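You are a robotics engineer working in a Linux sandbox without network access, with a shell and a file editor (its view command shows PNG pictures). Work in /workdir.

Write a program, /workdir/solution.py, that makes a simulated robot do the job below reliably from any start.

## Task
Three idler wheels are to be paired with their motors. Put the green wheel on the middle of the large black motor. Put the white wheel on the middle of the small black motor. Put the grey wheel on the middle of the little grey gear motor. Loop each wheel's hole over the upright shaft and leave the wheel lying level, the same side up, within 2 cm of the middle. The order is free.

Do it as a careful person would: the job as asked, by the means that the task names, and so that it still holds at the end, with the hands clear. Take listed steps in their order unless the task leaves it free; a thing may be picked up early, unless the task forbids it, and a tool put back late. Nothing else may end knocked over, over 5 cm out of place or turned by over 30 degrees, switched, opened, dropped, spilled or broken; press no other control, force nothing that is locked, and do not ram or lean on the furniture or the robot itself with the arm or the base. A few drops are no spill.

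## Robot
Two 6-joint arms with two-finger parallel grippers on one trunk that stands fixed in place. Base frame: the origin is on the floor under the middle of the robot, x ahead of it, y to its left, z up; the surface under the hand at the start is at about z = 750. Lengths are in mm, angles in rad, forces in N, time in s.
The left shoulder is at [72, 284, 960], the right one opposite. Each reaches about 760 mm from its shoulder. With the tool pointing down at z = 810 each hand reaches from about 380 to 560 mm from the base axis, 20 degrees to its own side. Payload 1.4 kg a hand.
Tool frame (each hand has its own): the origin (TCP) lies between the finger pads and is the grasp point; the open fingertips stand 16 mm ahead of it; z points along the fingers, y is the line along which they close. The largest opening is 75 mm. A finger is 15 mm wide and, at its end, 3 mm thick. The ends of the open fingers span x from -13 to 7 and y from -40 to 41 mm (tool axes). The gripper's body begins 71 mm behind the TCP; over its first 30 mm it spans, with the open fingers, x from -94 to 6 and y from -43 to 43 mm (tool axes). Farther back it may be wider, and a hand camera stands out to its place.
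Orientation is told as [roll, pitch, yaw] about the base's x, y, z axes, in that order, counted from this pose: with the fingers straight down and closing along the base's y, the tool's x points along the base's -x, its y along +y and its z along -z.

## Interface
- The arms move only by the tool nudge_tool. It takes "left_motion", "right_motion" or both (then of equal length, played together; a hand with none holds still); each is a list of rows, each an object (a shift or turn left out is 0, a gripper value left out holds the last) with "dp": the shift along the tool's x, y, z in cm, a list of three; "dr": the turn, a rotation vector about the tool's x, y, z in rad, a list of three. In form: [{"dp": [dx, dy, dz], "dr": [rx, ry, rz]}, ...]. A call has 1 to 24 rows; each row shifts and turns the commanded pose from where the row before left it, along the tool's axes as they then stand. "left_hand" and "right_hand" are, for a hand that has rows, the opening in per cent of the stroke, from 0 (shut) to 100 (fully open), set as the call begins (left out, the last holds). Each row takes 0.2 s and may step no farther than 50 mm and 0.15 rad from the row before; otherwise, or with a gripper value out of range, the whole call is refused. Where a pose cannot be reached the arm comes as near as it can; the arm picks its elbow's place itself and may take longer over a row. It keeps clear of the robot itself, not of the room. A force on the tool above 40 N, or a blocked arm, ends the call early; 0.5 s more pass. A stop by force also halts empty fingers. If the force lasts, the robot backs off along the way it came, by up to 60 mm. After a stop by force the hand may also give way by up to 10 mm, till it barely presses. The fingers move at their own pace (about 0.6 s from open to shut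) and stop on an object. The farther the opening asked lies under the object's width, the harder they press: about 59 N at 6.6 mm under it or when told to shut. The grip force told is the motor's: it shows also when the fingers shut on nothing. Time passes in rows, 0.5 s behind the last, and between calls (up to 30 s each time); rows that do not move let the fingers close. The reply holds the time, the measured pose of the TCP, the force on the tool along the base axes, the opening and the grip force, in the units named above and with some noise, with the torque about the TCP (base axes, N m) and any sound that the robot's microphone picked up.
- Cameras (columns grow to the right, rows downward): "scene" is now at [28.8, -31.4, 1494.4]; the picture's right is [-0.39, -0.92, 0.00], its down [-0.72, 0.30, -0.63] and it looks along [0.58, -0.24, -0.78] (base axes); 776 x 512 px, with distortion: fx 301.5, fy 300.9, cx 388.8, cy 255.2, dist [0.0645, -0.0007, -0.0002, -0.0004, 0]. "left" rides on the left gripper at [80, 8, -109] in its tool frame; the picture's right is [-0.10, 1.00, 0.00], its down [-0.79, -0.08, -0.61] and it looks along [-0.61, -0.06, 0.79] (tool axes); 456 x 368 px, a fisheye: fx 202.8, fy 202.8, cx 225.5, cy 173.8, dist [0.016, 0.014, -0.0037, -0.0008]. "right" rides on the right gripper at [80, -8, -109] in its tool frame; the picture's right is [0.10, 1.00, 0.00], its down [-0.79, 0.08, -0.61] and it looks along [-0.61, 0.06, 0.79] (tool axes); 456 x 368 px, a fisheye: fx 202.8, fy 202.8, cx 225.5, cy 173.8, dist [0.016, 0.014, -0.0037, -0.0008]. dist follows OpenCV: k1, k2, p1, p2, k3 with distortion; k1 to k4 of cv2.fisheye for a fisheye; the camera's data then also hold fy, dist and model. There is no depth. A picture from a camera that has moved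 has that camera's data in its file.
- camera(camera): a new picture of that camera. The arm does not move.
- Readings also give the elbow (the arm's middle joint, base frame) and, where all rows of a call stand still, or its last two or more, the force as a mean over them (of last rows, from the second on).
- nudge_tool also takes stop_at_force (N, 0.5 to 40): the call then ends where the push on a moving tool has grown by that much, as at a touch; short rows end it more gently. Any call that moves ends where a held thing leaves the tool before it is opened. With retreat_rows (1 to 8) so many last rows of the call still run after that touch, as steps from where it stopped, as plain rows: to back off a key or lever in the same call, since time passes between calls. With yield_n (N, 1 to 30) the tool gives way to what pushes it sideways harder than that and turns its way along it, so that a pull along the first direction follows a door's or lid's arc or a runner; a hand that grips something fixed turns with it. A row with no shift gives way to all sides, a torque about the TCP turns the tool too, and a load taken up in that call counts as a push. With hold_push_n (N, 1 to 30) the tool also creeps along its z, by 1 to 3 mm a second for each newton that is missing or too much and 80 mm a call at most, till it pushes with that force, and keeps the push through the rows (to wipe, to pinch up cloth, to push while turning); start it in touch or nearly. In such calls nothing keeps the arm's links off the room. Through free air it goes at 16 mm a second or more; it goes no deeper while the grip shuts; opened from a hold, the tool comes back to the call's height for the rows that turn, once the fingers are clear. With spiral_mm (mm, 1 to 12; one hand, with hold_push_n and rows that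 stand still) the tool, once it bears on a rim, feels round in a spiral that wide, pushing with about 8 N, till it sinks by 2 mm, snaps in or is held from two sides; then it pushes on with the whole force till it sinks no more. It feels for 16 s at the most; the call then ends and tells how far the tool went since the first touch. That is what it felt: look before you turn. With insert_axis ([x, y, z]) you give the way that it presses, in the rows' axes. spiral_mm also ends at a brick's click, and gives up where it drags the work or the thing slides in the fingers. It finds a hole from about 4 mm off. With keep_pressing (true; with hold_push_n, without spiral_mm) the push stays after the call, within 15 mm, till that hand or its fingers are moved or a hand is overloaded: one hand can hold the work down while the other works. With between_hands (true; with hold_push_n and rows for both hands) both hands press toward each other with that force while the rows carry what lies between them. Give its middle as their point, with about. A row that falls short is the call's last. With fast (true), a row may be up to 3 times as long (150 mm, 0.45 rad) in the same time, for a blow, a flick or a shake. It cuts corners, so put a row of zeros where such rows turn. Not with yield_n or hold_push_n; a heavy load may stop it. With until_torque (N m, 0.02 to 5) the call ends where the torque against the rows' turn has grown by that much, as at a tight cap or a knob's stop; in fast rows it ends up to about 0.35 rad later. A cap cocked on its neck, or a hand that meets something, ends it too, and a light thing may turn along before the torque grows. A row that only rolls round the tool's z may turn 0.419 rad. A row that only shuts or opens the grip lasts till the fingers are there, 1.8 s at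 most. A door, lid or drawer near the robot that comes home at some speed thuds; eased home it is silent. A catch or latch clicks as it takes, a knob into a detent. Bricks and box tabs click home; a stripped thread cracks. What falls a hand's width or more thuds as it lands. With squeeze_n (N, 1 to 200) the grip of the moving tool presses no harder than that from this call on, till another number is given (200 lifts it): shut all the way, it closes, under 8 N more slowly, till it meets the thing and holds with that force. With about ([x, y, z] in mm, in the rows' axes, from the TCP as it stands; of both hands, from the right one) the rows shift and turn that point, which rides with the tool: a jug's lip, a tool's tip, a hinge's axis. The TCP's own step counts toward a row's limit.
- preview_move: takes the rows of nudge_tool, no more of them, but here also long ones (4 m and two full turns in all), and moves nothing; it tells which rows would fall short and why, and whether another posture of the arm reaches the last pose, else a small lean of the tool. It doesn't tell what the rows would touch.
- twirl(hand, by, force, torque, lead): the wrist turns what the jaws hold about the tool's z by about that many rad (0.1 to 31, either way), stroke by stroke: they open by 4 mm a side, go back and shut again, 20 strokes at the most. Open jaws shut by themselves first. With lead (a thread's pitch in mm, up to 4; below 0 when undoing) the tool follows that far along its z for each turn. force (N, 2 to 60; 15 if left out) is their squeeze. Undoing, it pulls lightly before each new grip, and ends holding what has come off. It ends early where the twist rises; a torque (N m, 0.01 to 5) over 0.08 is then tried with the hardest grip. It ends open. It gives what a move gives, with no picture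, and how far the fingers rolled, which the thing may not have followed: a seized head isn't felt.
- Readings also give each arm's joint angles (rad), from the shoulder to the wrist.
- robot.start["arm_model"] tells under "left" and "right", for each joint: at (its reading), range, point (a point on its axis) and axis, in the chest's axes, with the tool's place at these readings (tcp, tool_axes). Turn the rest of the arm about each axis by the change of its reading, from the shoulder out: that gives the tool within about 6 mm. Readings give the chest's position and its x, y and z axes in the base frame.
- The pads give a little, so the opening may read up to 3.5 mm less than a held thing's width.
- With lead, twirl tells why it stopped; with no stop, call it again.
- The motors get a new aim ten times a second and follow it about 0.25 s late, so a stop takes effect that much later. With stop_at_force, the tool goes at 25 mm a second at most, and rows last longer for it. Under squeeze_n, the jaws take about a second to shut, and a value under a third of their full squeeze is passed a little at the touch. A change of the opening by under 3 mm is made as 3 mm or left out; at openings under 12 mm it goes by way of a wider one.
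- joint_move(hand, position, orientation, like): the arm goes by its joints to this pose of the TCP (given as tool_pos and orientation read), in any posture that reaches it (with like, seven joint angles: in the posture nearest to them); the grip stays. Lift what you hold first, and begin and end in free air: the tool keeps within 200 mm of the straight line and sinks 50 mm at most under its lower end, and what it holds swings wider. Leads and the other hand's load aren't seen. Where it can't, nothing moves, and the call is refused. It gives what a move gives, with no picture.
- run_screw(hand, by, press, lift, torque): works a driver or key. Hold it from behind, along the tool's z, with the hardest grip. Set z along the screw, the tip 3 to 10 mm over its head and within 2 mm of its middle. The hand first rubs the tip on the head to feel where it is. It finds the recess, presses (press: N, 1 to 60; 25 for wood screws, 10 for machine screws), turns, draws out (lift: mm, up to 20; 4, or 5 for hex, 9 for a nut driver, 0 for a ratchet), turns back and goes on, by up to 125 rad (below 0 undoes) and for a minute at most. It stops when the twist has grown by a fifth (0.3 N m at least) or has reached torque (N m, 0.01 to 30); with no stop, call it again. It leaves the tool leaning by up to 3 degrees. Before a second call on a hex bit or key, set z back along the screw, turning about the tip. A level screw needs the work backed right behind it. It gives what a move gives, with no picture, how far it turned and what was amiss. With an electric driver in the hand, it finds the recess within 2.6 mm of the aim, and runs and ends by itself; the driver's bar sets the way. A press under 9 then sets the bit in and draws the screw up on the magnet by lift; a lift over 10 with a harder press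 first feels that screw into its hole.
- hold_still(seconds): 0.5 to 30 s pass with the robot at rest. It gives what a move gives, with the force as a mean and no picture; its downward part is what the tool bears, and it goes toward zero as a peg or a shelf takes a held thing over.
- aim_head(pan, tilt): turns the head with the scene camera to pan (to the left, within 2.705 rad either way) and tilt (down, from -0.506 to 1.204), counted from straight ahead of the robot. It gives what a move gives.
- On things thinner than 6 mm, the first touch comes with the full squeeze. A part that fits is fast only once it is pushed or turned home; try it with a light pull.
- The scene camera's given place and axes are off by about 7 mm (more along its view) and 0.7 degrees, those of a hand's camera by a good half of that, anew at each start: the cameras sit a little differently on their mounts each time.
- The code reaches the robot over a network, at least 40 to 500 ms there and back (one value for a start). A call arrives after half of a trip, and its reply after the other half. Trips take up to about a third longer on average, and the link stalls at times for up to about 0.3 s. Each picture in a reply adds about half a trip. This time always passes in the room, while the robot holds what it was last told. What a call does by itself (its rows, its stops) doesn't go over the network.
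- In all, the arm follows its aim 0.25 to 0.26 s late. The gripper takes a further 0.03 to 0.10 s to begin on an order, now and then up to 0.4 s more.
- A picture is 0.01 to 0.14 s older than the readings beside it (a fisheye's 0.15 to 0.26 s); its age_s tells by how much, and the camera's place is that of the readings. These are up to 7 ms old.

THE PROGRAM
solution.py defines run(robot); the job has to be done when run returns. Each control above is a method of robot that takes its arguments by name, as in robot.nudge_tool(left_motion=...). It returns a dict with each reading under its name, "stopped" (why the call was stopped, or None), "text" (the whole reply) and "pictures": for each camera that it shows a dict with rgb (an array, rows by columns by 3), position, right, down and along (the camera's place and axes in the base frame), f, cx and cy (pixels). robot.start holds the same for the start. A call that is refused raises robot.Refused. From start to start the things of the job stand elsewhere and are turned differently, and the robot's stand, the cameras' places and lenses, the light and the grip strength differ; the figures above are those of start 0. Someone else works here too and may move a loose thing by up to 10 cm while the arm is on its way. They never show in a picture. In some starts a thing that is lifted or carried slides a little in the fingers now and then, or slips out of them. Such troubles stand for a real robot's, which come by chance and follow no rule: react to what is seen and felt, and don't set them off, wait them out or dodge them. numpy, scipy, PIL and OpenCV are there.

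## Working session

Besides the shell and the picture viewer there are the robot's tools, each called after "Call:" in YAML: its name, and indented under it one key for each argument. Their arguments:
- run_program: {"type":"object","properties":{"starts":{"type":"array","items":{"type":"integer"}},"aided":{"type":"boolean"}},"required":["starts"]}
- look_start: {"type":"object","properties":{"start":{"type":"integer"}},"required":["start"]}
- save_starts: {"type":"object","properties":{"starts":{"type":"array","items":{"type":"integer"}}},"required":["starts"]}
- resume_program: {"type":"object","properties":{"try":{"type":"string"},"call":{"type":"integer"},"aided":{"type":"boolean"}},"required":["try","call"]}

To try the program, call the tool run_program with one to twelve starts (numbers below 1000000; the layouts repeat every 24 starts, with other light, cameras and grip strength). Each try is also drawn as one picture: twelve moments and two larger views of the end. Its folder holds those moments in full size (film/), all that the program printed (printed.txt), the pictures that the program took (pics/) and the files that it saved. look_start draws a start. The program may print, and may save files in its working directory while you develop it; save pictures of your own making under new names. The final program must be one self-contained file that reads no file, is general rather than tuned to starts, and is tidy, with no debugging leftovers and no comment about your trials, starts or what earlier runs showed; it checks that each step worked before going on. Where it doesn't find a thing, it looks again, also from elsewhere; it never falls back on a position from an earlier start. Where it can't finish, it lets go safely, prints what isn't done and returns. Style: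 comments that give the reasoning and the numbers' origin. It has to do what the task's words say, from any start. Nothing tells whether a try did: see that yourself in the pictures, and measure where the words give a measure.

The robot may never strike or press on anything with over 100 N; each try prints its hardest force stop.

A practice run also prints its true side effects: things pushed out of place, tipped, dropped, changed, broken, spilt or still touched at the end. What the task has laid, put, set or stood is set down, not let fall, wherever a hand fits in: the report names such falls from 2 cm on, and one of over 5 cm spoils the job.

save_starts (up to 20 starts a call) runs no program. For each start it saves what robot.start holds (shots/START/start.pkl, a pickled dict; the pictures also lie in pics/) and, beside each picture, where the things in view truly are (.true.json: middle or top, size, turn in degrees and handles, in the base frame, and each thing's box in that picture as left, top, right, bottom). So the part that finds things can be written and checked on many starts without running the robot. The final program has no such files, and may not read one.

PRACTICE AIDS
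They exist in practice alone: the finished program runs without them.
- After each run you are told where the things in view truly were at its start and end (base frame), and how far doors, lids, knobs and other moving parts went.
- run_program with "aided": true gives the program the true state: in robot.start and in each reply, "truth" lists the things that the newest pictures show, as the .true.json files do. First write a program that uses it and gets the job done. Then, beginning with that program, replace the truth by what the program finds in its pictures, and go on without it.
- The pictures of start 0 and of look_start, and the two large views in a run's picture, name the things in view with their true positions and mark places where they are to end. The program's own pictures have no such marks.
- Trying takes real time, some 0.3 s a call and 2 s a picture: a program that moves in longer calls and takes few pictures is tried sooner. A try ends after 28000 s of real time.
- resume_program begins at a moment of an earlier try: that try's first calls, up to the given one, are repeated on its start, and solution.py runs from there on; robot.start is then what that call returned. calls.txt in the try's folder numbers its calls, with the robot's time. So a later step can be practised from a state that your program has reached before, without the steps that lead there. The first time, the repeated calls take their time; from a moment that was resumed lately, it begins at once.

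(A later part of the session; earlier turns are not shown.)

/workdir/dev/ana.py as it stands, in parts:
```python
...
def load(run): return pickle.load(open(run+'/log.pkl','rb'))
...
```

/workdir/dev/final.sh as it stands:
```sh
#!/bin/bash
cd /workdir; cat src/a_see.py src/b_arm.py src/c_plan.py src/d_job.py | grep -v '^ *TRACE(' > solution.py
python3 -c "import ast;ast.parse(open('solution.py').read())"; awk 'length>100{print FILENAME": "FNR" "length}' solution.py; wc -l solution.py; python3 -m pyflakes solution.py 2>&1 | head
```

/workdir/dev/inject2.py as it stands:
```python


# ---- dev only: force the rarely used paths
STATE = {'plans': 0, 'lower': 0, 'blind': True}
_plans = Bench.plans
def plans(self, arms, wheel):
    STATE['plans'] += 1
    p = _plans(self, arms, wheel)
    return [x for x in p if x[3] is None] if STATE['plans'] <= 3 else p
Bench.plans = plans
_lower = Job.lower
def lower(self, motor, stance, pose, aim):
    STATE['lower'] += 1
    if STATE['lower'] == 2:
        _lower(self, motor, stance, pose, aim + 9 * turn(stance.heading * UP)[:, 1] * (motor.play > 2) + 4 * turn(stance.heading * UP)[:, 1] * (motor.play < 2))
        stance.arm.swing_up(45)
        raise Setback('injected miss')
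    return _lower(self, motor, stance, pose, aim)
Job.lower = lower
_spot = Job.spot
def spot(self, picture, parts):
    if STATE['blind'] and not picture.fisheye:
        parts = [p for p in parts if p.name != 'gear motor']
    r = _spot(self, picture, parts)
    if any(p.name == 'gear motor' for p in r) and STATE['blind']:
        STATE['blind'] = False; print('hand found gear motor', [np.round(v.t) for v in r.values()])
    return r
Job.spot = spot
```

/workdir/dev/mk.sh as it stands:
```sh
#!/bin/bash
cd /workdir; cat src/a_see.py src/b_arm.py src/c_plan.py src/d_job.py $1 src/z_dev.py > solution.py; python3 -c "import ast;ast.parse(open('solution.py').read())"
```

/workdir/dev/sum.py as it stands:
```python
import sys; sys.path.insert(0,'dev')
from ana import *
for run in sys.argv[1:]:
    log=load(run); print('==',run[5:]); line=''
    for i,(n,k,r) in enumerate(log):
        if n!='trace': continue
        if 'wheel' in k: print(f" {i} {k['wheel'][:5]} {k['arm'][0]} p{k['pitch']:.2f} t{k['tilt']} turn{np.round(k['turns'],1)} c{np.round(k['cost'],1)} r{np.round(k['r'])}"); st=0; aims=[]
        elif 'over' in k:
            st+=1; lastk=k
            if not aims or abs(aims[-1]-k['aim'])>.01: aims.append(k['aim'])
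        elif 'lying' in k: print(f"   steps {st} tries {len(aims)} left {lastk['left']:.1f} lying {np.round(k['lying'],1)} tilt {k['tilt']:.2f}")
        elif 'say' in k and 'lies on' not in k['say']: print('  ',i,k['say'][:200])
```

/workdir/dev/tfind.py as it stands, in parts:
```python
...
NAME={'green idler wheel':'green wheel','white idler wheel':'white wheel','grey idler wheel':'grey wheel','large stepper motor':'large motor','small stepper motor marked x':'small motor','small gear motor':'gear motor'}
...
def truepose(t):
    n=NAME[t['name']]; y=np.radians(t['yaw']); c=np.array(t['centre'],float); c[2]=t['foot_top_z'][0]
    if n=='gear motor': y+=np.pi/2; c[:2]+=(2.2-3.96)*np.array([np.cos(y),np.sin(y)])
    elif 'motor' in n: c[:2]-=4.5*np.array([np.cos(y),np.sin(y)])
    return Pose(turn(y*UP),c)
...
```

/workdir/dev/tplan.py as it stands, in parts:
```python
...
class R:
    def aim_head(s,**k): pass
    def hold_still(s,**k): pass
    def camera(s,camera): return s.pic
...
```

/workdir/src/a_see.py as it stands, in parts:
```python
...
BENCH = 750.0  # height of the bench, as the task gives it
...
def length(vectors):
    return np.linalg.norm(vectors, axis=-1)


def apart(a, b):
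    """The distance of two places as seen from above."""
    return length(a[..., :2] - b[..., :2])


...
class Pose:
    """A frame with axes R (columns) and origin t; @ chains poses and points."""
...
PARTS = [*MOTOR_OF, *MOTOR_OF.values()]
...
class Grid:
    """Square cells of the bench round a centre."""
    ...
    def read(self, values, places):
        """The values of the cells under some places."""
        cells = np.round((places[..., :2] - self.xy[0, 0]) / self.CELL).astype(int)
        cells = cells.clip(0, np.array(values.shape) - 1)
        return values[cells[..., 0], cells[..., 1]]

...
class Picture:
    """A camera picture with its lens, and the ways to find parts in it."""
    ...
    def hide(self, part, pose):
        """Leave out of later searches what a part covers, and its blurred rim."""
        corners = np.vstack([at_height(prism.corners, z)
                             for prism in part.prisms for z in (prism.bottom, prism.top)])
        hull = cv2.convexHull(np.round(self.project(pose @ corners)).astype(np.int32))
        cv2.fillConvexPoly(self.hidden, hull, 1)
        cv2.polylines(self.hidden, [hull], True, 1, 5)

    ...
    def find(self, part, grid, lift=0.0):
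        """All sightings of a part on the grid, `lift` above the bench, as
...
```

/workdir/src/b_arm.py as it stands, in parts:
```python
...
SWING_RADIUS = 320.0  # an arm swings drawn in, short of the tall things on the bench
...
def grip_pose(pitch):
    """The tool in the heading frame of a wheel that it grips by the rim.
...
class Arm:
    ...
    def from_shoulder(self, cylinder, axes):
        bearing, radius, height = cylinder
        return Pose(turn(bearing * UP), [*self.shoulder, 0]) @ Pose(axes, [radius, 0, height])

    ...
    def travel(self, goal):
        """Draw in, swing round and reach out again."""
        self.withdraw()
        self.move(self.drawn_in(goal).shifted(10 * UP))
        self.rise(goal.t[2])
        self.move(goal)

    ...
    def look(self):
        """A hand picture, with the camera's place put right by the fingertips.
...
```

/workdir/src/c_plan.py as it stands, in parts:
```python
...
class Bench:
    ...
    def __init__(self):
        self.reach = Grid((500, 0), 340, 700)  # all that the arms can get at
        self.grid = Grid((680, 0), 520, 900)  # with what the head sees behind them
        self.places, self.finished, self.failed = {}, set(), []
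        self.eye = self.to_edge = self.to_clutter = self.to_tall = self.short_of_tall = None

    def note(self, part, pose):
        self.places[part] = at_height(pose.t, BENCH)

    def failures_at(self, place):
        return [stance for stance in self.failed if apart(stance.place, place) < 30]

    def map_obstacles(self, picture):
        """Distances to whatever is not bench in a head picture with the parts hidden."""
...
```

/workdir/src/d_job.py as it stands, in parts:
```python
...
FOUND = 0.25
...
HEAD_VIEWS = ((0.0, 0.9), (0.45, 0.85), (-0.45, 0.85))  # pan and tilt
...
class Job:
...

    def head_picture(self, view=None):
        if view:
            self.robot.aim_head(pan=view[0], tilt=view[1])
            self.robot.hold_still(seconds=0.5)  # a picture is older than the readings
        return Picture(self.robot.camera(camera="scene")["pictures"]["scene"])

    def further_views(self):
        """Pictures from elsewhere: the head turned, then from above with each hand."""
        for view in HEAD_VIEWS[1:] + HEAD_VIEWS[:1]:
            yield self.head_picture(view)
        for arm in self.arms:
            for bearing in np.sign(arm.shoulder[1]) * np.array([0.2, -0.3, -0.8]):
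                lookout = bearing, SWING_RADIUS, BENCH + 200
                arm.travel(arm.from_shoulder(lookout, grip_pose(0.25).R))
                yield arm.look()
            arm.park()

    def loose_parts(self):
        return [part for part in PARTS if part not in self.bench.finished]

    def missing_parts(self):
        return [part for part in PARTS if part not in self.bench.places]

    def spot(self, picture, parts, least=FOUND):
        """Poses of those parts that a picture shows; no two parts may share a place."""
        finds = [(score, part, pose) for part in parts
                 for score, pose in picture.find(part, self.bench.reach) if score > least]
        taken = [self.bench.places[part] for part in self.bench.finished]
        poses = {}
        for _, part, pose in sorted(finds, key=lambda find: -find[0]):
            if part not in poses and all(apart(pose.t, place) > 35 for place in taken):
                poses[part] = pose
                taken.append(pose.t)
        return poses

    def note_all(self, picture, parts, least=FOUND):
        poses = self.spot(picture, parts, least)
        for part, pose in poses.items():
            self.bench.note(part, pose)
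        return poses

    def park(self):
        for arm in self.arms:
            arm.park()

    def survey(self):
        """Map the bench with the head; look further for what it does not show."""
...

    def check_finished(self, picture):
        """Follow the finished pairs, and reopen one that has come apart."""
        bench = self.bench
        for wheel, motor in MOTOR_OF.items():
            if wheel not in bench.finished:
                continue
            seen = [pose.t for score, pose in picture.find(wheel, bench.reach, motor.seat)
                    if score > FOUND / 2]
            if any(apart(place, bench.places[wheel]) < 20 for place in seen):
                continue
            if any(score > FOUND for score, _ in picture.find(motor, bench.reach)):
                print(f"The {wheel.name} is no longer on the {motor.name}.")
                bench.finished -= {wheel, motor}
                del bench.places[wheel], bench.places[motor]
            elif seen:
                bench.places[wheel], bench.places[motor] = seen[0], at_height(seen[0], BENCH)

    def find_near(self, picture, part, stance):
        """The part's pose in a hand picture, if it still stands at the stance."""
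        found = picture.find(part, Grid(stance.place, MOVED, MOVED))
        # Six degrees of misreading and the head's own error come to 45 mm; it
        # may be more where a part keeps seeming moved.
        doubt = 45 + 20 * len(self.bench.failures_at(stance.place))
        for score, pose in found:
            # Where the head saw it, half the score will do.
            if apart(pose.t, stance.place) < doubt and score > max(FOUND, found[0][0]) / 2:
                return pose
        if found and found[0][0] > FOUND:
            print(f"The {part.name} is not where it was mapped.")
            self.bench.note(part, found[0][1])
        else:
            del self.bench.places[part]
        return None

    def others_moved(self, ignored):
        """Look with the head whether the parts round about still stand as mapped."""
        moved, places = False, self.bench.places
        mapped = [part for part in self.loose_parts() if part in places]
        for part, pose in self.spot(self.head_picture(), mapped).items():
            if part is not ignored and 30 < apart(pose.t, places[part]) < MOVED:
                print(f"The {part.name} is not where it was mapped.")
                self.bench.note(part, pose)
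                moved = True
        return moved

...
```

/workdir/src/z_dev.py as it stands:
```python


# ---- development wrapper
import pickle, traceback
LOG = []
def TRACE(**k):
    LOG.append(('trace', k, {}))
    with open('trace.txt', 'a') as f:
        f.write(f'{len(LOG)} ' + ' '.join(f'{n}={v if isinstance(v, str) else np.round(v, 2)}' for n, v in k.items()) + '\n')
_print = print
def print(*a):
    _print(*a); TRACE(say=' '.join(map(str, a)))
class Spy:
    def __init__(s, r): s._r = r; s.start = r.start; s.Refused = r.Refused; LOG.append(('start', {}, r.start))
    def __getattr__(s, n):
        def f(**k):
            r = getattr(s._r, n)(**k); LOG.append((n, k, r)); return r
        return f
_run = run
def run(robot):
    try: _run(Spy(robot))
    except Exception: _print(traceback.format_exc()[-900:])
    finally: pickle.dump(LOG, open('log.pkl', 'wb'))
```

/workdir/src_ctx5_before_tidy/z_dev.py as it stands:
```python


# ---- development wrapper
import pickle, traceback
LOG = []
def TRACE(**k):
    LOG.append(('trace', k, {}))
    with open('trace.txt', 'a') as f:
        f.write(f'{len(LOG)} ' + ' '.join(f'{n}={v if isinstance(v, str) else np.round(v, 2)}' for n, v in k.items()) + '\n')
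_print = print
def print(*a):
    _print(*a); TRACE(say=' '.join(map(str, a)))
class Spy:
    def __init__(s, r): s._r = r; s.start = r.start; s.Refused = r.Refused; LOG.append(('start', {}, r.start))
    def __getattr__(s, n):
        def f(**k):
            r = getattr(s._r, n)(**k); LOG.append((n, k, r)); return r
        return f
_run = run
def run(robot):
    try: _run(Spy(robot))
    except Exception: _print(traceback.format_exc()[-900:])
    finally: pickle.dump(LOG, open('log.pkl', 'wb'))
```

View /workdir/runs/019_start148/film.png

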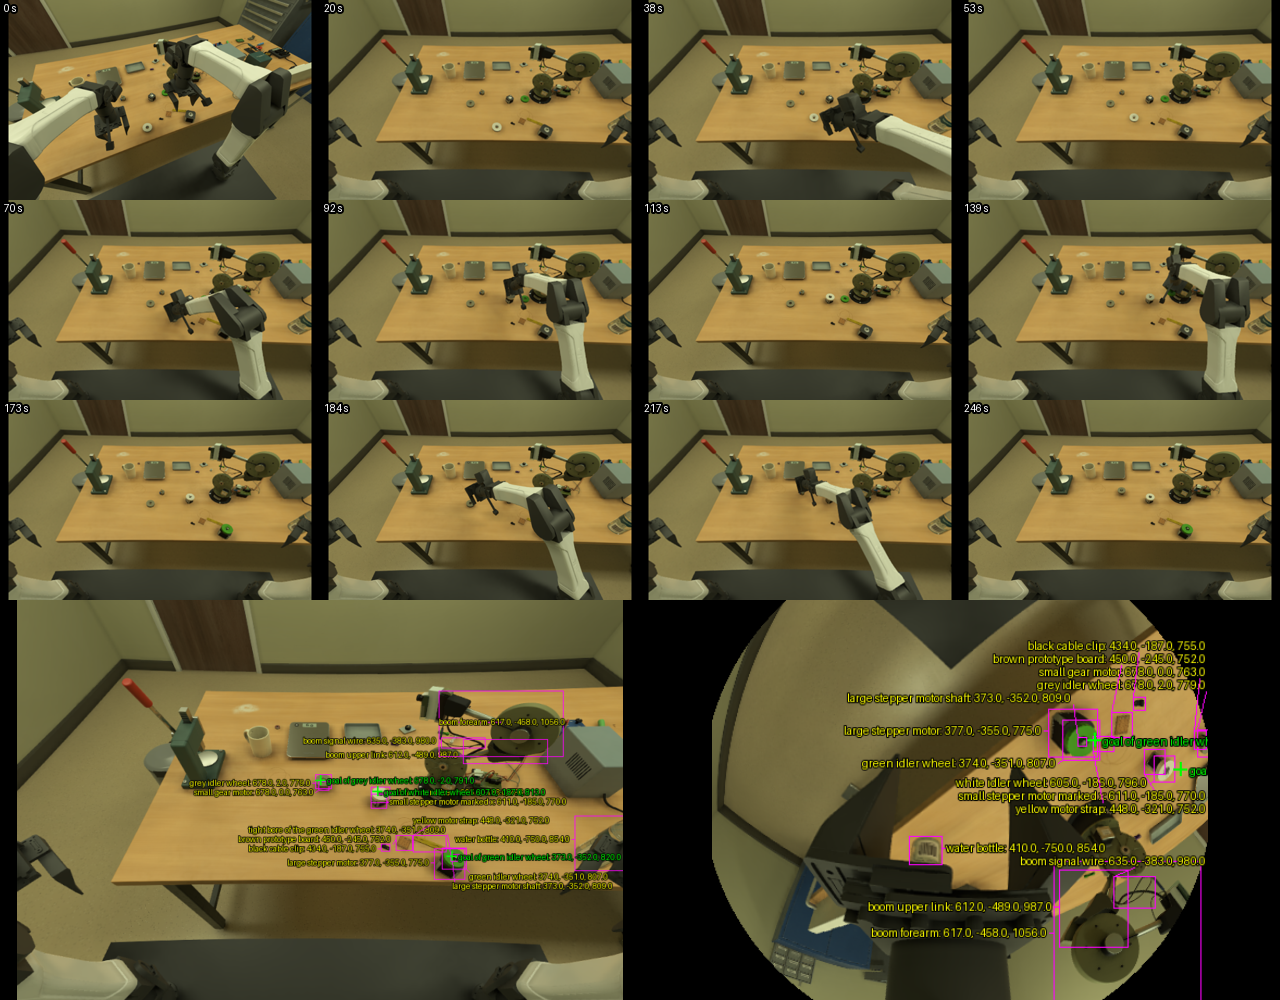

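```bash
cd /workdir && sed -i 's/^def spot(self, picture, parts):/def spot(self, picture, parts, least=FOUND):/; s/r = _spot(self, picture, parts)/r = _spot(self, picture, parts, least)/' dev/inject2.py && dev/mk.sh dev/inject2.py
```

```text
(no output)
```

Call:
run_program:
  starts: [150,151,152]
  aided: true

```text
start 150: the program ran to its end; ended at 411 s after 319 calls; force stops 0; side effects: none; picture: runs/020_start150/film.png
truly, at the start (base frame, mm): green idler wheel middle [606.0, -287.0, 756.0], turned -89.0 degrees; large stepper motor middle [434.0, -339.0, 775.0], turned 110.0 degrees; white idler wheel middle [421.0, -17.0, 756.0], turned -70.0 degrees; small stepper motor marked x middle [674.0, -32.0, 770.0], turned -107.0 degrees; grey idler wheel middle [401.0, 117.0, 756.0], turned -25.0 degrees; small gear motor middle [553.0, -111.0, 763.0], turned 180.0 degrees; brown prototype board middle [400.0, -192.0, 752.0], turned 59.0 degrees; yellow motor strap middle [398.0, -268.0, 752.0], turned 63.0 degrees; large stepper motor shaft middle [436.0, -343.0, 809.0], turned to 0.0 degrees (shut 0.0, open 360.0); black cable clip middle [384.0, -134.0, 755.0], turned 63.0 degrees; boom signal wire middle [585.0, -383.0, 980.0]; boom servo wire middle [597.0, -388.0, 966.0]; boom turntable middle [607.0, -399.0, 852.0], turned to -0.0 degrees (shut 0.0, open 20.0); boom video cable middle [631.0, -394.0, 980.0]; boom forearm middle [567.0, -458.0, 1056.0], turned to 0.0 degrees (shut 0.0, open 25.0); boom upper link middle [562.0, -489.0, 987.0], turned to -0.0 degrees (shut 0.0, open 20.0)
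truly, at the end (base frame, mm): green idler wheel middle [437.0, -343.0, 807.0], turned -56.0 degrees; large stepper motor middle [434.0, -339.0, 775.0], turned 110.0 degrees; white idler wheel middle [676.0, -28.0, 796.0], turned -113.0 degrees; small stepper motor marked x middle [674.0, -32.0, 770.0], turned -107.0 degrees; grey idler wheel middle [554.0, -114.0, 779.0], turned -95.0 degrees; small gear motor middle [553.0, -111.0, 763.0], turned 180.0 degrees; bottle cap middle [360.0, -750.0, 966.0], turned 90.0 degrees; large stepper motor shaft middle [436.0, -343.0, 809.0], turned to 0.0 degrees (shut 0.0, open 360.0); water bottle middle [360.0, -750.0, 854.0], turned 90.0 degrees; boom upper link middle [562.0, -489.0, 987.0], turned to -0.0 degrees (shut 0.0, open 20.0); yellow motor strap middle [398.0, -268.0, 752.0], turned 63.0 degrees; boom forearm middle [567.0, -458.0, 1056.0], turned to 0.0 degrees (shut 0.0, open 25.0); boom signal wire middle [585.0, -383.0, 980.0]; boom servo wire middle [597.0, -388.0, 966.0]; brown prototype board middle [400.0, -192.0, 752.0], turned 59.0 degrees; boom turntable middle [607.0, -399.0, 852.0], turned to -0.0 degrees (shut 0.0, open 20.0)
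truly, parts that move: large stepper motor shaft turns from 0 (shut) to 360 (open) degrees: 0 at the start, 0 to 0 on the way, 0 at the end; boom turntable turns from 0 (shut) to 20 (open) degrees: -0 at the start, -0 to -0 on the way, -0 at the end; boom forearm turns from 0 (shut) to 25 (open) degrees: 0 at the start, 0 to 0 on the way, 0 at the end; boom upper link turns from 0 (shut) to 20 (open) degrees: -0 at the start, -0 to -0 on the way, -0 at the end; press lever turns from 0 (shut) to 125 (open) degrees: -0 at the start, -0 to -0 on the way, -0 at the end; press ram slides from 0 (shut) to 34 (open) mm: 0 at the start, 0 to 0 on the way, 0 at the end; tight bore of the grey idler wheel slides from 0 (shut) to 5 (open) mm: 0 at the start, 0 to 0 on the way, 0 at the end; tight bore of the white idler wheel slides from 0 (shut) to 5 (open) mm: 0 at the start, 0 to 0 on the way, 0 at the end
hand found gear motor [array([ 565., -114.,  750.])]
Setback: injected miss.
The grey wheel lies on the gear motor.
The white wheel lies on the small motor.
The green wheel lies on the large motor.

start 151: the program ran to its end; ended at 383 s after 300 calls; force stops 0; side effects: none; picture: runs/020_start151/film.png
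truly, at the start (base frame, mm): green idler wheel middle [481.0, -287.0, 756.0], turned -110.0 degrees; large stepper motor middle [278.0, -400.0, 775.0], turned -52.0 degrees; white idler wheel middle [443.0, -157.0, 756.0], turned 156.0 degrees; small stepper motor marked x middle [560.0, -119.0, 770.0], turned 44.0 degrees; grey idler wheel middle [379.0, 77.0, 756.0], turned -142.0 degrees; small gear motor middle [514.0, -28.0, 763.0], turned 95.0 degrees; large stepper motor shaft middle [275.0, -396.0, 809.0], turned to 0.0 degrees (shut 0.0, open 360.0); yellow motor strap middle [348.0, -364.0, 752.0], turned 63.0 degrees; brown prototype board middle [350.0, -288.0, 752.0], turned 59.0 degrees; boom signal wire middle [535.0, -383.0, 980.0]; tight bore of the grey idler wheel middle [379.0, 77.0, 758.0], slid to 0.0 (shut 0.0, open 5.0); black cable clip middle [334.0, -230.0, 755.0], turned 63.0 degrees; boom servo wire middle [547.0, -388.0, 966.0]; boom upper link middle [512.0, -489.0, 987.0], turned to -0.0 degrees (shut 0.0, open 20.0); boom turntable middle [557.0, -399.0, 852.0], turned to -0.0 degrees (shut 0.0, open 20.0); boom forearm middle [517.0, -458.0, 1056.0], turned to 0.0 degrees (shut 0.0, open 25.0)
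truly, at the end (base frame, mm): green idler wheel middle [276.0, -395.0, 807.0], turned 165.0 degrees; large stepper motor middle [278.0, -400.0, 775.0], turned -52.0 degrees; white idler wheel middle [557.0, -124.0, 796.0], turned 169.0 degrees; small stepper motor marked x middle [560.0, -119.0, 770.0], turned 44.0 degrees; grey idler wheel middle [514.0, -29.0, 779.0], turned -142.0 degrees; small gear motor middle [515.0, -29.0, 763.0], turned 95.0 degrees; large stepper motor shaft middle [275.0, -396.0, 809.0], turned to 0.0 degrees (shut 0.0, open 360.0); tight bore of the green idler wheel middle [276.0, -395.0, 809.0], slid to 0.0 (shut 0.0, open 5.0); yellow motor strap middle [348.0, -364.0, 752.0], turned 63.0 degrees; bottle cap middle [310.0, -750.0, 966.0], turned 90.0 degrees; boom upper link middle [512.0, -489.0, 987.0], turned to -0.0 degrees (shut 0.0, open 20.0); water bottle middle [310.0, -750.0, 854.0], turned 90.0 degrees; boom forearm middle [517.0, -458.0, 1056.0], turned to 0.0 degrees (shut 0.0, open 25.0); brown prototype board middle [350.0, -288.0, 752.0], turned 59.0 degrees; boom signal wire middle [535.0, -383.0, 980.0]; boom servo wire middle [547.0, -388.0, 966.0]
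truly, parts that move: large stepper motor shaft turns from 0 (shut) to 360 (open) degrees: 0 at the start, 0 to 0 on the way, 0 at the end; tight bore of the grey idler wheel slides from 0 (shut) to 5 (open) mm: 0 at the start, 0 to 0 on the way, 0 at the end; boom upper link turns from 0 (shut) to 20 (open) degrees: -0 at the start, -0 to -0 on the way, -0 at the end; boom turntable turns from 0 (shut) to 20 (open) degrees: -0 at the start, -0 to -0 on the way, -0 at the end; boom forearm turns from 0 (shut) to 25 (open) degrees: 0 at the start, 0 to 0 on the way, 0 at the end; press lever turns from 0 (shut) to 125 (open) degrees: -0 at the start, -0 to -0 on the way, -0 at the end; press ram slides from 0 (shut) to 34 (open) mm: 0 at the start, 0 to 0 on the way, 0 at the end; tight bore of the white idler wheel slides from 0 (shut) to 5 (open) mm: 0 at the start, 0 to 0 on the way, 0 at the end
hand found gear motor [array([ 836., -362.,  693.])]
The grey wheel lies on the gear motor.
Setback: injected miss.
The white wheel lies on the small motor.
The green wheel lies on the large motor.

start 152: the program ran to its end; ended at 437 s after 282 calls; force stops 0; side effects: none; picture: runs/020_start152/film.png
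truly, at the start (base frame, mm): green idler wheel middle [628.0, -147.0, 756.0], turned -99.0 degrees; large stepper motor middle [406.0, -163.0, 775.0], turned -172.0 degrees; white idler wheel middle [560.0, 163.0, 756.0], turned 68.0 degrees; small stepper motor marked x middle [713.0, 26.0, 770.0], turned -74.0 degrees; grey idler wheel middle [565.0, 412.0, 756.0], turned 122.0 degrees; small gear motor middle [647.0, 179.0, 763.0], turned -37.0 degrees; black cable clip middle [434.0, 66.0, 755.0], turned 63.0 degrees; brown prototype board middle [450.0, 8.0, 752.0], turned 59.0 degrees; large stepper motor shaft middle [410.0, -163.0, 809.0], turned to 0.0 degrees (shut 0.0, open 360.0); boom upper link middle [612.0, -539.0, 987.0], turned to -0.0 degrees (shut 0.0, open 20.0); boom signal wire middle [635.0, -433.0, 980.0]; boom forearm middle [617.0, -508.0, 1056.0], turned to 0.0 degrees (shut 0.0, open 25.0); boom servo wire middle [647.0, -438.0, 966.0]; gear motor shaft middle [648.0, 180.0, 783.0], turned to 0.0 degrees (shut 0.0, open 360.0); yellow motor strap middle [448.0, -68.0, 752.0], turned 63.0 degrees; bottle cap middle [410.0, -800.0, 966.0], turned 90.0 degrees
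truly, at the end (base frame, mm): green idler wheel middle [410.0, -163.0, 807.0], turned -137.0 degrees; large stepper motor middle [406.0, -163.0, 775.0], turned -172.0 degrees; white idler wheel middle [715.0, 28.0, 796.0], turned 60.0 degrees; small stepper motor marked x middle [713.0, 26.0, 770.0], turned -74.0 degrees; grey idler wheel middle [651.0, 179.0, 779.0], turned 95.0 degrees; small gear motor middle [649.0, 178.0, 763.0], turned -37.0 degrees; tight bore of the green idler wheel middle [410.0, -163.0, 809.0], slid to 0.0 (shut 0.0, open 5.0); large stepper motor shaft middle [410.0, -163.0, 809.0], turned to 0.0 degrees (shut 0.0, open 360.0); boom upper link middle [612.0, -539.0, 987.0], turned to -0.0 degrees (shut 0.0, open 20.0); water bottle middle [410.0, -800.0, 854.0], turned 90.0 degrees; boom forearm middle [617.0, -508.0, 1056.0], turned to 0.0 degrees (shut 0.0, open 25.0); boom signal wire middle [635.0, -433.0, 980.0]; boom servo wire middle [647.0, -438.0, 966.0]
truly, parts that move: large stepper motor shaft turns from 0 (shut) to 360 (open) degrees: 0 at the start, 0 to 0 on the way, 0 at the end; boom upper link turns from 0 (shut) to 20 (open) degrees: -0 at the start, -0 to -0 on the way, -0 at the end; boom forearm turns from 0 (shut) to 25 (open) degrees: 0 at the start, 0 to 0 on the way, 0 at the end; gear motor shaft turns from 0 (shut) to 360 (open) degrees: 0 at the start, 0 to 0 on the way, 0 at the end; boom turntable turns from 0 (shut) to 20 (open) degrees: -0 at the start, -0 to -0 on the way, -0 at the end; tight bore of the grey idler wheel slides from 0 (shut) to 5 (open) mm: 0 at the start, 0 to 0 on the way, 0 at the end; press lever turns from 0 (shut) to 125 (open) degrees: -0 at the start, -0 to -0 on the way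, -0 at the end; press ram slides from 0 (shut) to 34 (open) mm: 0 at the start, 0 to 0 on the way, 0 at the end
hand found gear motor [array([671., 180., 757.])]
The gear motor is not where it was mapped.
Setback: the bench has changed on the way to the green wheel.
The grey wheel lies on the gear motor.
Setback: the green wheel is not where it just was.
Setback: injected miss.
The green wheel lies on the large motor.
The white wheel lies on the small motor.
```

```bash
cd /workdir && cat dev/tfind.py | head -30; python3 dev/sum.py runs/020*
```

```text
import os; os.environ['OMP_NUM_THREADS']='1'; os.environ['OPENBLAS_NUM_THREADS']='1'
import sys,pickle,json,glob,time
sys.path.insert(0,'src'); from a_see import *
np.set_printoptions(precision=2,suppress=True,linewidth=200)
NAME={'green idler wheel':'green wheel','white idler wheel':'white wheel','grey idler wheel':'grey wheel','large stepper motor':'large motor','small stepper motor marked x':'small motor','small gear motor':'gear motor'}
P={p.name:p for p in PARTS}
def truepose(t):
    n=NAME[t['name']]; y=np.radians(t['yaw']); c=np.array(t['centre'],float); c[2]=t['foot_top_z'][0]
    if n=='gear motor': y+=np.pi/2; c[:2]+=(2.2-3.96)*np.array([np.cos(y),np.sin(y)])
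    elif 'motor' in n: c[:2]-=4.5*np.array([np.cos(y),np.sin(y)])
    return Pose(turn(y*UP),c)
if __name__=='__main__':
  sets=[]
  for run in sorted(glob.glob('runs/00[67]*')):
    for n,k,r in pickle.load(open(run+'/log.pkl','rb')):
        if n=='camera' and k['camera']=='scene': sets.append((run[5:],r['pictures']['scene'],r['truth']))
  for s in range(24):
    sets.append((str(s),pickle.load(open(f'shots/{s}/start.pkl','rb'))['pictures']['scene'],json.load(open(f'shots/{s}/pics/000_scene.true.json'))['things']))
  g=Grid((500,0),340,700)
  for tag,p,tr in sets:
    t0=time.time(); pic=Picture(p); T={NAME[t['name']]:t for t in tr if t['name'] in NAME}; out=''
    for part in PARTS:
        f=pic.find(part,g); t=T.get(part.name); tp=truepose(t).t if t else np.zeros(3)
        good=[(s,x) for s,x in f if length(x.pose.t-tp)<25]; bad=[s for s,x in f if length(x.pose.t-tp)>=25]
        out+=' | '+(f'{good[0][0]:.2f} q{good[0][1].quality:.2f} e{length(good[0][1].pose.t[:2]-tp[:2]):2.0f}' if good else '--    box     ' if t and 'box' in t else '              ')+f' {max(bad+[0]):.2f}'
    print(f'{tag:12}',out,f'{time.time()-t0:.1f}')
== 020_start150
   20 hand found gear motor [array([ 565., -114.,  750.])]
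 24 grey  l p0.56 t-1 turn[0. 0.] c[0. 0.] r[386. 386.]
 66 grey  r p0.56 t0.0 turn[0.2 0. ] c[0.1 0. ] r[529. 524.]
   196 Setback: injected miss.
 217 grey  r p0.64 t0.0 turn[ 0.3 -0.5] c[0.1 0.5] r[537. 524.]
   steps 9 tries 1 left 0.4 lying [-1.2 -1.4  0.6] tilt 0.01
 303 white r p0.80 t0.08 turn[ 0.2 -0.2] c[0.6 1.7] r[452. 665.]
   steps 8 tries 1 left 6.6 lying [-0.2  0.3  1. ] tilt 0.01
 387 green r p0.80 t0.0 turn[-0.8  0. ] c[5.8 0.3] r[539. 373.]
   steps 9 tries 1 left 0.8 lying [1.4 0.9 0.4] tilt 0.01
== 020_start151
   20 hand found gear motor [array([ 836., -362.,  693.])]
 24 white r p0.56 t-1 turn[0. 0.] c[0. 0.] r[407. 407.]
 66 grey  l p0.64 t0.0 turn[0. 0.] c[0. 0.] r[381. 551.]
   steps 18 tries 1 left 1.0 lying [ 1.  -0.6  1.8] tilt 0.01
 188 green r p0.56 t0.0 turn[-0.2 -0.7] c[0.2 1.2] r[414. 226.]
   258 Setback: injected miss.
 278 white r p0.24 t0.08 turn[-0.2  0. ] c[0.5 1.1] r[478. 523.]
   steps 9 tries 1 left 2.5 lying [-1.6 -2.2  0.5] tilt 0.02
 362 green r p0.56 t0.0 turn[ 0.3 -1.2] c[0.1 3.2] r[416. 226.]
   steps 8 tries 1 left 0.2 lying [-0.2 -1.1  0.4] tilt 0.01
== 020_start152
   18 hand found gear motor [array([671., 180., 757.])]
 22 green r p0.56 t-1 turn[0. 0.] c[0. 0.] r[575. 575.]
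   27 The gear motor is not where it was mapped.
   28 Setback: the bench has changed on the way to the green wheel.
 38 grey  l p0.72 t0.0 turn[0. 0.] c[0.  0.2] r[501. 583.]
   steps 14 tries 1 left 0.9 lying [ 0.7 -3.9  2.5] tilt 0.01
 143 green r p0.56 t0.0 turn[-0.5  0. ] c[0.5 0. ] r[575. 362.]
   150 Setback: the green wheel is not where it just was.
 161 green r p0.56 t0.0 turn[0.5 0. ] c[0.5 0. ] r[492. 362.]
   223 Setback: injected miss.
 244 green l p0.64 t0.0 turn[ 0.  -0.5] c[0.  0.5] r[493. 574.]
   steps 10 tries 1 left -0.1 lying [ 0.2 -3.   1.3] tilt 0.01
 332 white l p0.80 t0.16 turn[0. 0.] c[0.5 3.6] r[503. 692.]
   steps 8 tries 1 left 6.5 lying [ 4.8 -6.9  1.9] tilt 0.00
```

```bash
cd /workdir && cat > dev/tsearch.py <<'E'
import sys; sys.path.insert(0,'dev')
from ana import *
g=Grid((500,0),340,700)
for run in sys.argv[1:]:
    log=load(run); truth={}
    for i,(n,k,r) in enumerate(log):
        if n=='trace' and 'wheel' in k: break
        for t in r.get('truth',[]):
            if t['name'] in NAME: truth[NAME[t['name']]]=truepose(t).t
        if n=='camera':
            pic=Picture(r['pictures'][k['camera']]); out=''
            for part in PARTS:
                f=pic.find(part,g); tp=truth.get(part.name,np.zeros(3))
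                good=[(s,x) for s,x in f if apart(x.t,tp)<60]; bad=[(s,x) for s,x in f if apart(x.t,tp)>=60]
                out+=' | '+(f'{good[0][0]:.2f} d{length(good[0][1].t-pic.camera.t):4.0f} z{good[0][1].t[2]-750:4.0f}' if good else '--              ')+(f' X{bad[0][0]:.2f} d{length(bad[0][1].t-pic.camera.t):4.0f}' if bad and bad[0][0]>0.12 else '            ')
            print(run[5:],i,k['camera'][:1],out)
E
python3 dev/tsearch.py runs/020* runs/018*
```

```text
020_start150 7 s  | 0.79 d 978 z   1             | 0.83 d 835 z   1             | 0.87 d 835 z   0             | 0.52 d 912 z  -1             | 0.36 d 975 z   2 X0.13 d 920 | 0.49 d 916 z  -4 X0.19 d 832
020_start150 10 s  | 0.85 d 997 z  -0             | 0.79 d 844 z   0             | 0.75 d 836 z   1             | 0.51 d 932 z  -0             | 0.43 d 988 z  -1             | 0.42 d 924 z  -1 X0.15 d 833
020_start150 13 s  | 0.79 d 972 z   2             | 0.79 d 841 z   1             | 0.87 d 847 z   0             | 0.56 d 903 z   0             | 0.42 d 982 z   2 X0.18 d 911 | 0.37 d 913 z  -2            
020_start150 16 s  | 0.82 d 979 z  -0             | 0.83 d 835 z   1             | 0.87 d 835 z   0             | 0.48 d 911 z   0             | 0.32 d 976 z   2 X0.12 d 920 | 0.38 d 911 z  -1 X0.14 d1045
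020_start150 19 l  | 0.24 d 737 z  22             | 0.75 d 502 z  -2 X0.15 d 817 | 0.82 d 391 z   6 X0.13 d 698 | --               X0.14 d 718 | 0.39 d 627 z   8             | 0.35 d 617 z   5 X0.29 d 551
020_start151 7 s  | 0.91 d 906 z   1             | 0.80 d 859 z  -1             | 0.88 d 822 z   0             | 0.46 d 869 z   0             | 0.56 d 910 z   1             | 0.70 d 881 z   1            
020_start151 10 s  | 0.87 d 923 z   0             | 0.64 d 871 z  -1             | 0.74 d 823 z   0             | --                           | 0.55 d 922 z   0             | 0.71 d 888 z   1            
020_start151 13 s  | 0.92 d 904 z   1             | 0.73 d 861 z  -0             | 0.79 d 834 z  -0             | 0.52 d 860 z   0             | 0.57 d 918 z  -1             | 0.70 d 889 z   2 X0.16 d1093
020_start151 16 s  | 0.89 d 907 z   0             | 0.77 d 859 z  -1             | 0.83 d 821 z   0             | 0.56 d 870 z  -0             | 0.58 d 911 z   1             | 0.71 d 881 z   1 X0.14 d1055
020_start151 19 l  | --                           | --                           | 0.86 d 416 z  -9             | --                           | 0.29 d 577 z   3             | --               X0.24 d 946
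020_start152 5 s  | 0.88 d 952 z   2             | 0.83 d 917 z  -0 X0.14 d1183 | 0.79 d 993 z   2             | 0.67 d 841 z   2             | 0.46 d 997 z   0             | 0.52 d 968 z   2            
020_start152 8 s  | 0.87 d 970 z   2             | 0.84 d 918 z   0             | 0.81 d 984 z   0             | 0.55 d 858 z   3             | 0.50 d1005 z   0             | 0.56 d 971 z   0 X0.16 d1096
020_start152 11 s  | 0.89 d 955 z   0             | 0.86 d 932 z  -0             | 0.79 d1018 z   3             | 0.58 d 839 z   2 X0.13 d 995 | 0.50 d1005 z   1 X0.14 d1060 | 0.51 d 985 z   1            
020_start152 14 s  | 0.88 d 953 z   2             | 0.83 d 915 z   1             | 0.85 d 993 z   2             | 0.65 d 841 z   2             | 0.44 d 995 z   2             | 0.58 d 968 z   2 X0.14 d 994
020_start152 17 l  | 0.77 d 687 z  14             | 0.80 d 471 z   3             | 0.83 d 414 z  17             | --               X0.16 d 714 | 0.38 d 630 z  16             | 0.51 d 516 z  13 X0.17 d 807
018_start115 8 s  | 0.88 d 920 z   0             | 0.78 d 847 z   0             | 0.81 d 918 z   2             | 0.59 d 814 z   2 X0.12 d 927 | 0.49 d 934 z   0 X0.13 d 819 | 0.45 d 989 z   2 X0.25 d1099
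018_start115 11 s  | 0.86 d 922 z   2             | 0.66 d 843 z   1             | 0.77 d 913 z   1             | 0.67 d 822 z   2             | 0.42 d 934 z   0             | 0.44 d 990 z   0 X0.15 d 909
018_start115 14 s  | 0.89 d 929 z   1             | 0.76 d 861 z   2             | 0.82 d 937 z   1             | 0.55 d 817 z   2 X0.14 d 943 | 0.51 d 948 z   1 X0.17 d 822 | 0.50 d1002 z   2 X0.16 d1114
018_start115 17 s  | 0.90 d 920 z   0             | 0.76 d 847 z   0             | 0.81 d 919 z   0             | 0.58 d 813 z   2             | 0.50 d 935 z   0 X0.12 d 819 | 0.45 d 989 z   2 X0.21 d1103
018_start115 20 l  | 0.87 d 461 z   5             | 0.63 d 318 z  -3             | 0.73 d 328 z   7             | --                           | 0.31 d 404 z   5             | --                          
018_start115 23 l  | 0.90 d 414 z  13             | 0.81 d 304 z  -3 X0.13 d 657 | 0.82 d 347 z   4             | 0.59 d 414 z   8 X0.18 d 750 | 0.33 d 387 z   9 X0.14 d 728 | --               X0.17 d 887
018_start115 26 l  | 0.87 d 431 z  11             | 0.46 d 315 z   9             | --               X0.13 d 707 | 0.50 d 369 z  13             | 0.55 d 429 z   4             | 0.48 d 500 z   6 X0.14 d 585
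018_start96 8 s  | 0.85 d 966 z   2             | 0.79 d 889 z  -1             | 0.90 d 865 z   2             | 0.65 d 911 z   2             | 0.49 d 991 z  -0             | 0.58 d 950 z   2 X0.15 d1116
018_start96 11 s  | 0.85 d 983 z   0             | 0.84 d 901 z  -1             | 0.81 d 876 z   0             | 0.63 d 933 z   1             | 0.53 d1002 z  -1             | 0.65 d 955 z   1 X0.20 d1130
018_start96 14 s  | 0.83 d 965 z   2             | 0.77 d 887 z  -0             | 0.82 d 869 z   1             | 0.66 d 905 z   1             | 0.47 d 996 z  -2             | 0.45 d 962 z   0 X0.17 d1120
018_start96 17 s  | 0.87 d 966 z   2             | 0.80 d 889 z  -2             | 0.87 d 866 z   0             | 0.65 d 912 z   1             | 0.52 d 990 z  -0             | 0.52 d 949 z   2 X0.18 d1122
018_start96 20 l  | --               X0.50 d 819 | --                           | 0.85 d 600 z   7             | --                           | --               X0.30 d 733 | 0.27 d 551 z   8 X0.23 d 568
018_start99 8 s  | 0.80 d 988 z   1             | 0.84 d 930 z  -1             | 0.81 d 857 z   0 X0.19 d1064 | 0.49 d 914 z   2             | 0.50 d 981 z  -1             | 0.52 d1021 z   0            
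018_start99 11 s  | 0.83 d 977 z   2             | 0.85 d 912 z   1             | 0.82 d 843 z   1             | 0.46 d 915 z   1             | 0.59 d 964 z   2 X0.14 d 926 | 0.55 d1005 z  -2            
018_start99 14 s  | 0.92 d1012 z   0             | 0.73 d 956 z  -1             | --               X0.16 d1062 | 0.56 d 932 z   1 X0.16 d1077 | 0.57 d1006 z   0             | 0.18 d1051 z   0 X0.22 d1048
018_start99 17 s  | 0.80 d 986 z   2             | 0.85 d 929 z  -1             | 0.80 d 856 z   1 X0.16 d1057 | 0.49 d 915 z   1             | 0.49 d 977 z   2             | 0.60 d1021 z   0            
018_start99 20 l  | 0.40 d 457 z   3             | 0.77 d 327 z  -0             | --               X0.17 d 819 | 0.58 d 461 z   5             | 0.46 d 394 z   4 X0.16 d 806 | 0.68 d 402 z   6 X0.25 d 709
```

```bash
cd /workdir && cp -r src src_ctx6_a && python3 - <<'E'
import re
p='src/d_job.py'; s=open(p).read()
a=s.index("    def further_views(self):"); b=s.index("    def check_finished(self, picture):")
new='''    def further_views(self):
        """Pictures from all round: with the head turned, then from above with each hand."""
        for view in HEAD_VIEWS:
            yield self.head_picture(view)
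        for arm in self.arms:
            for bearing in np.sign(arm.shoulder[1]) * np.array([0.2, -0.3, -0.8]):
                lookout = bearing, SWING_RADIUS, BENCH + 200
                arm.travel(arm.from_shoulder(lookout, grip_pose(0.25).R))
                yield arm.look()
            arm.park()

    def loose_parts(self):
        return [part for part in PARTS if part not in self.bench.finished]

    def spot(self, picture, parts, least=FOUND):
        """Score, part and pose of those parts that a picture shows; no two may share a place."""
        bench, best = self.bench, {}
        finds = [(score * bench.credit(part, pose.t), part, pose)
                 for part in parts for score, pose in picture.find(part, bench.reach)]
        taken = [bench.places[part] for part in bench.finished]
        for score, part, pose in sorted(finds, key=lambda find: -find[0]):
            if score > least and part not in best and all(apart(pose.t, t) > 35 for t in taken):
                best[part] = score, part, pose
                taken.append(pose.t)
        return list(best.values())

    def note_all(self, picture, parts):
        poses = {part: pose for _, part, pose in self.spot(picture, parts)}
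        for part, pose in poses.items():
            self.bench.note(part, pose)
        return poses

    def park(self):
        for arm in self.arms:
            arm.park()

    def search(self, parts):
        """Look all round until each part is seen well, and map its best sighting.
        Even a faint one is worth going to, as the hand checks it before it acts."""
        best = dict.fromkeys(parts, 0.0)
        for picture in self.further_views():
            for score, part, pose in self.spot(picture, self.loose_parts(), FOUND / 2):
                if part in best and score > best[part]:
                    best[part] = score
                    self.bench.note(part, pose)
            if min(best.values()) > 1.5 * FOUND:
                break
        self.park()
        self.aim_head(HEAD_VIEWS[0])

    def survey(self):
        """Map the bench with the head; search for what that does not show."""
        bench = self.bench
        self.park()
        self.aim_head(HEAD_VIEWS[0])
        overview = self.head_picture()
        self.check_finished(overview)
        poses = self.note_all(overview, self.loose_parts())
        missing = [part for part in PARTS if part not in bench.places]
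        if missing:
            self.search(missing)
        for part, place in bench.places.items():
            overview.hide(part, poses.get(part, Pose(np.eye(3), place)))
        bench.map_obstacles(overview)

'''
s=s[:a]+new+s[b:]
s=s.replace('''    def head_picture(self, view=None):
        if view:
            self.robot.aim_head(pan=view[0], tilt=view[1])
            self.robot.hold_still(seconds=0.5)  # a picture is older than the readings
        return Picture''','''    def aim_head(self, view):
        self.robot.aim_head(pan=view[0], tilt=view[1])
        self.robot.hold_still(seconds=0.5)  # a picture is older than the readings

    def head_picture(self):
        return Picture''')
s=s.replace('''            yield self.head_picture(view)
''','''            self.aim_head(view)
            yield self.head_picture()
''')
s=s.replace('''        else:
            del self.bench.places[part]
        return None''','''        else:
            self.bench.strike_off(part)
        return None''')
s=s.replace("for part, pose in self.spot(self.head_picture(), mapped).items():","for _, part, pose in self.spot(self.head_picture(), mapped):")
open(p,'w').write(s)
p='src/c_plan.py'; s=open(p).read()
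s=s.replace('''        self.places, self.finished, self.failed = {}, set(), []
''','''        self.places, self.finished = {}, set()
        self.failed = []  # stances that led to a setback
        self.in_vain = []  # parts with the places where a hand did not find them
''')
s=s.replace('''    def failures_at(self, place):''','''    def strike_off(self, part):
        self.in_vain.append((part, self.places.pop(part)))

    def credit(self, part, place):
        """A sighting counts less for each time that the part was not found there."""
        return 0.7 ** sum(missed is part and apart(at, place) < 30 for missed, at in self.in_vain)

    def failures_at(self, place):''')
open(p,'w').write(s)
p='dev/inject2.py'; s=open(p).read()
a=s.index("_spot = Job.spot")
s=s[:a]+'''_spot = Job.spot
def spot(self, picture, parts, least=FOUND):
    if STATE['blind'] and not picture.fisheye:
        parts = [p for p in parts if p.name != 'gear motor']
    return _spot(self, picture, parts, least)
Job.spot = spot
_search = Job.search
def search(self, parts):
    _search(self, parts)
    STATE['blind'] = False
    print('searched', [(p.name, np.round(self.bench.places.get(p, 0))) for p in parts])
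Job.search = search
'''
open(p,'w').write(s)
E
grep -n "missing_parts\|map_obstacles\|head_picture(" src/d_job.py; dev/final.sh; dev/mk.sh dev/inject2.py
```

```text
36:    def head_picture(self):
43:            yield self.head_picture()
95:        overview = self.head_picture()
103:        bench.map_obstacles(overview)
143:        for _, part, pose in self.spot(self.head_picture(), mapped):
227:                if not (self.note_all(self.head_picture(), [motor])
1337 solution.py
python3.13: No module named pyflakes
```

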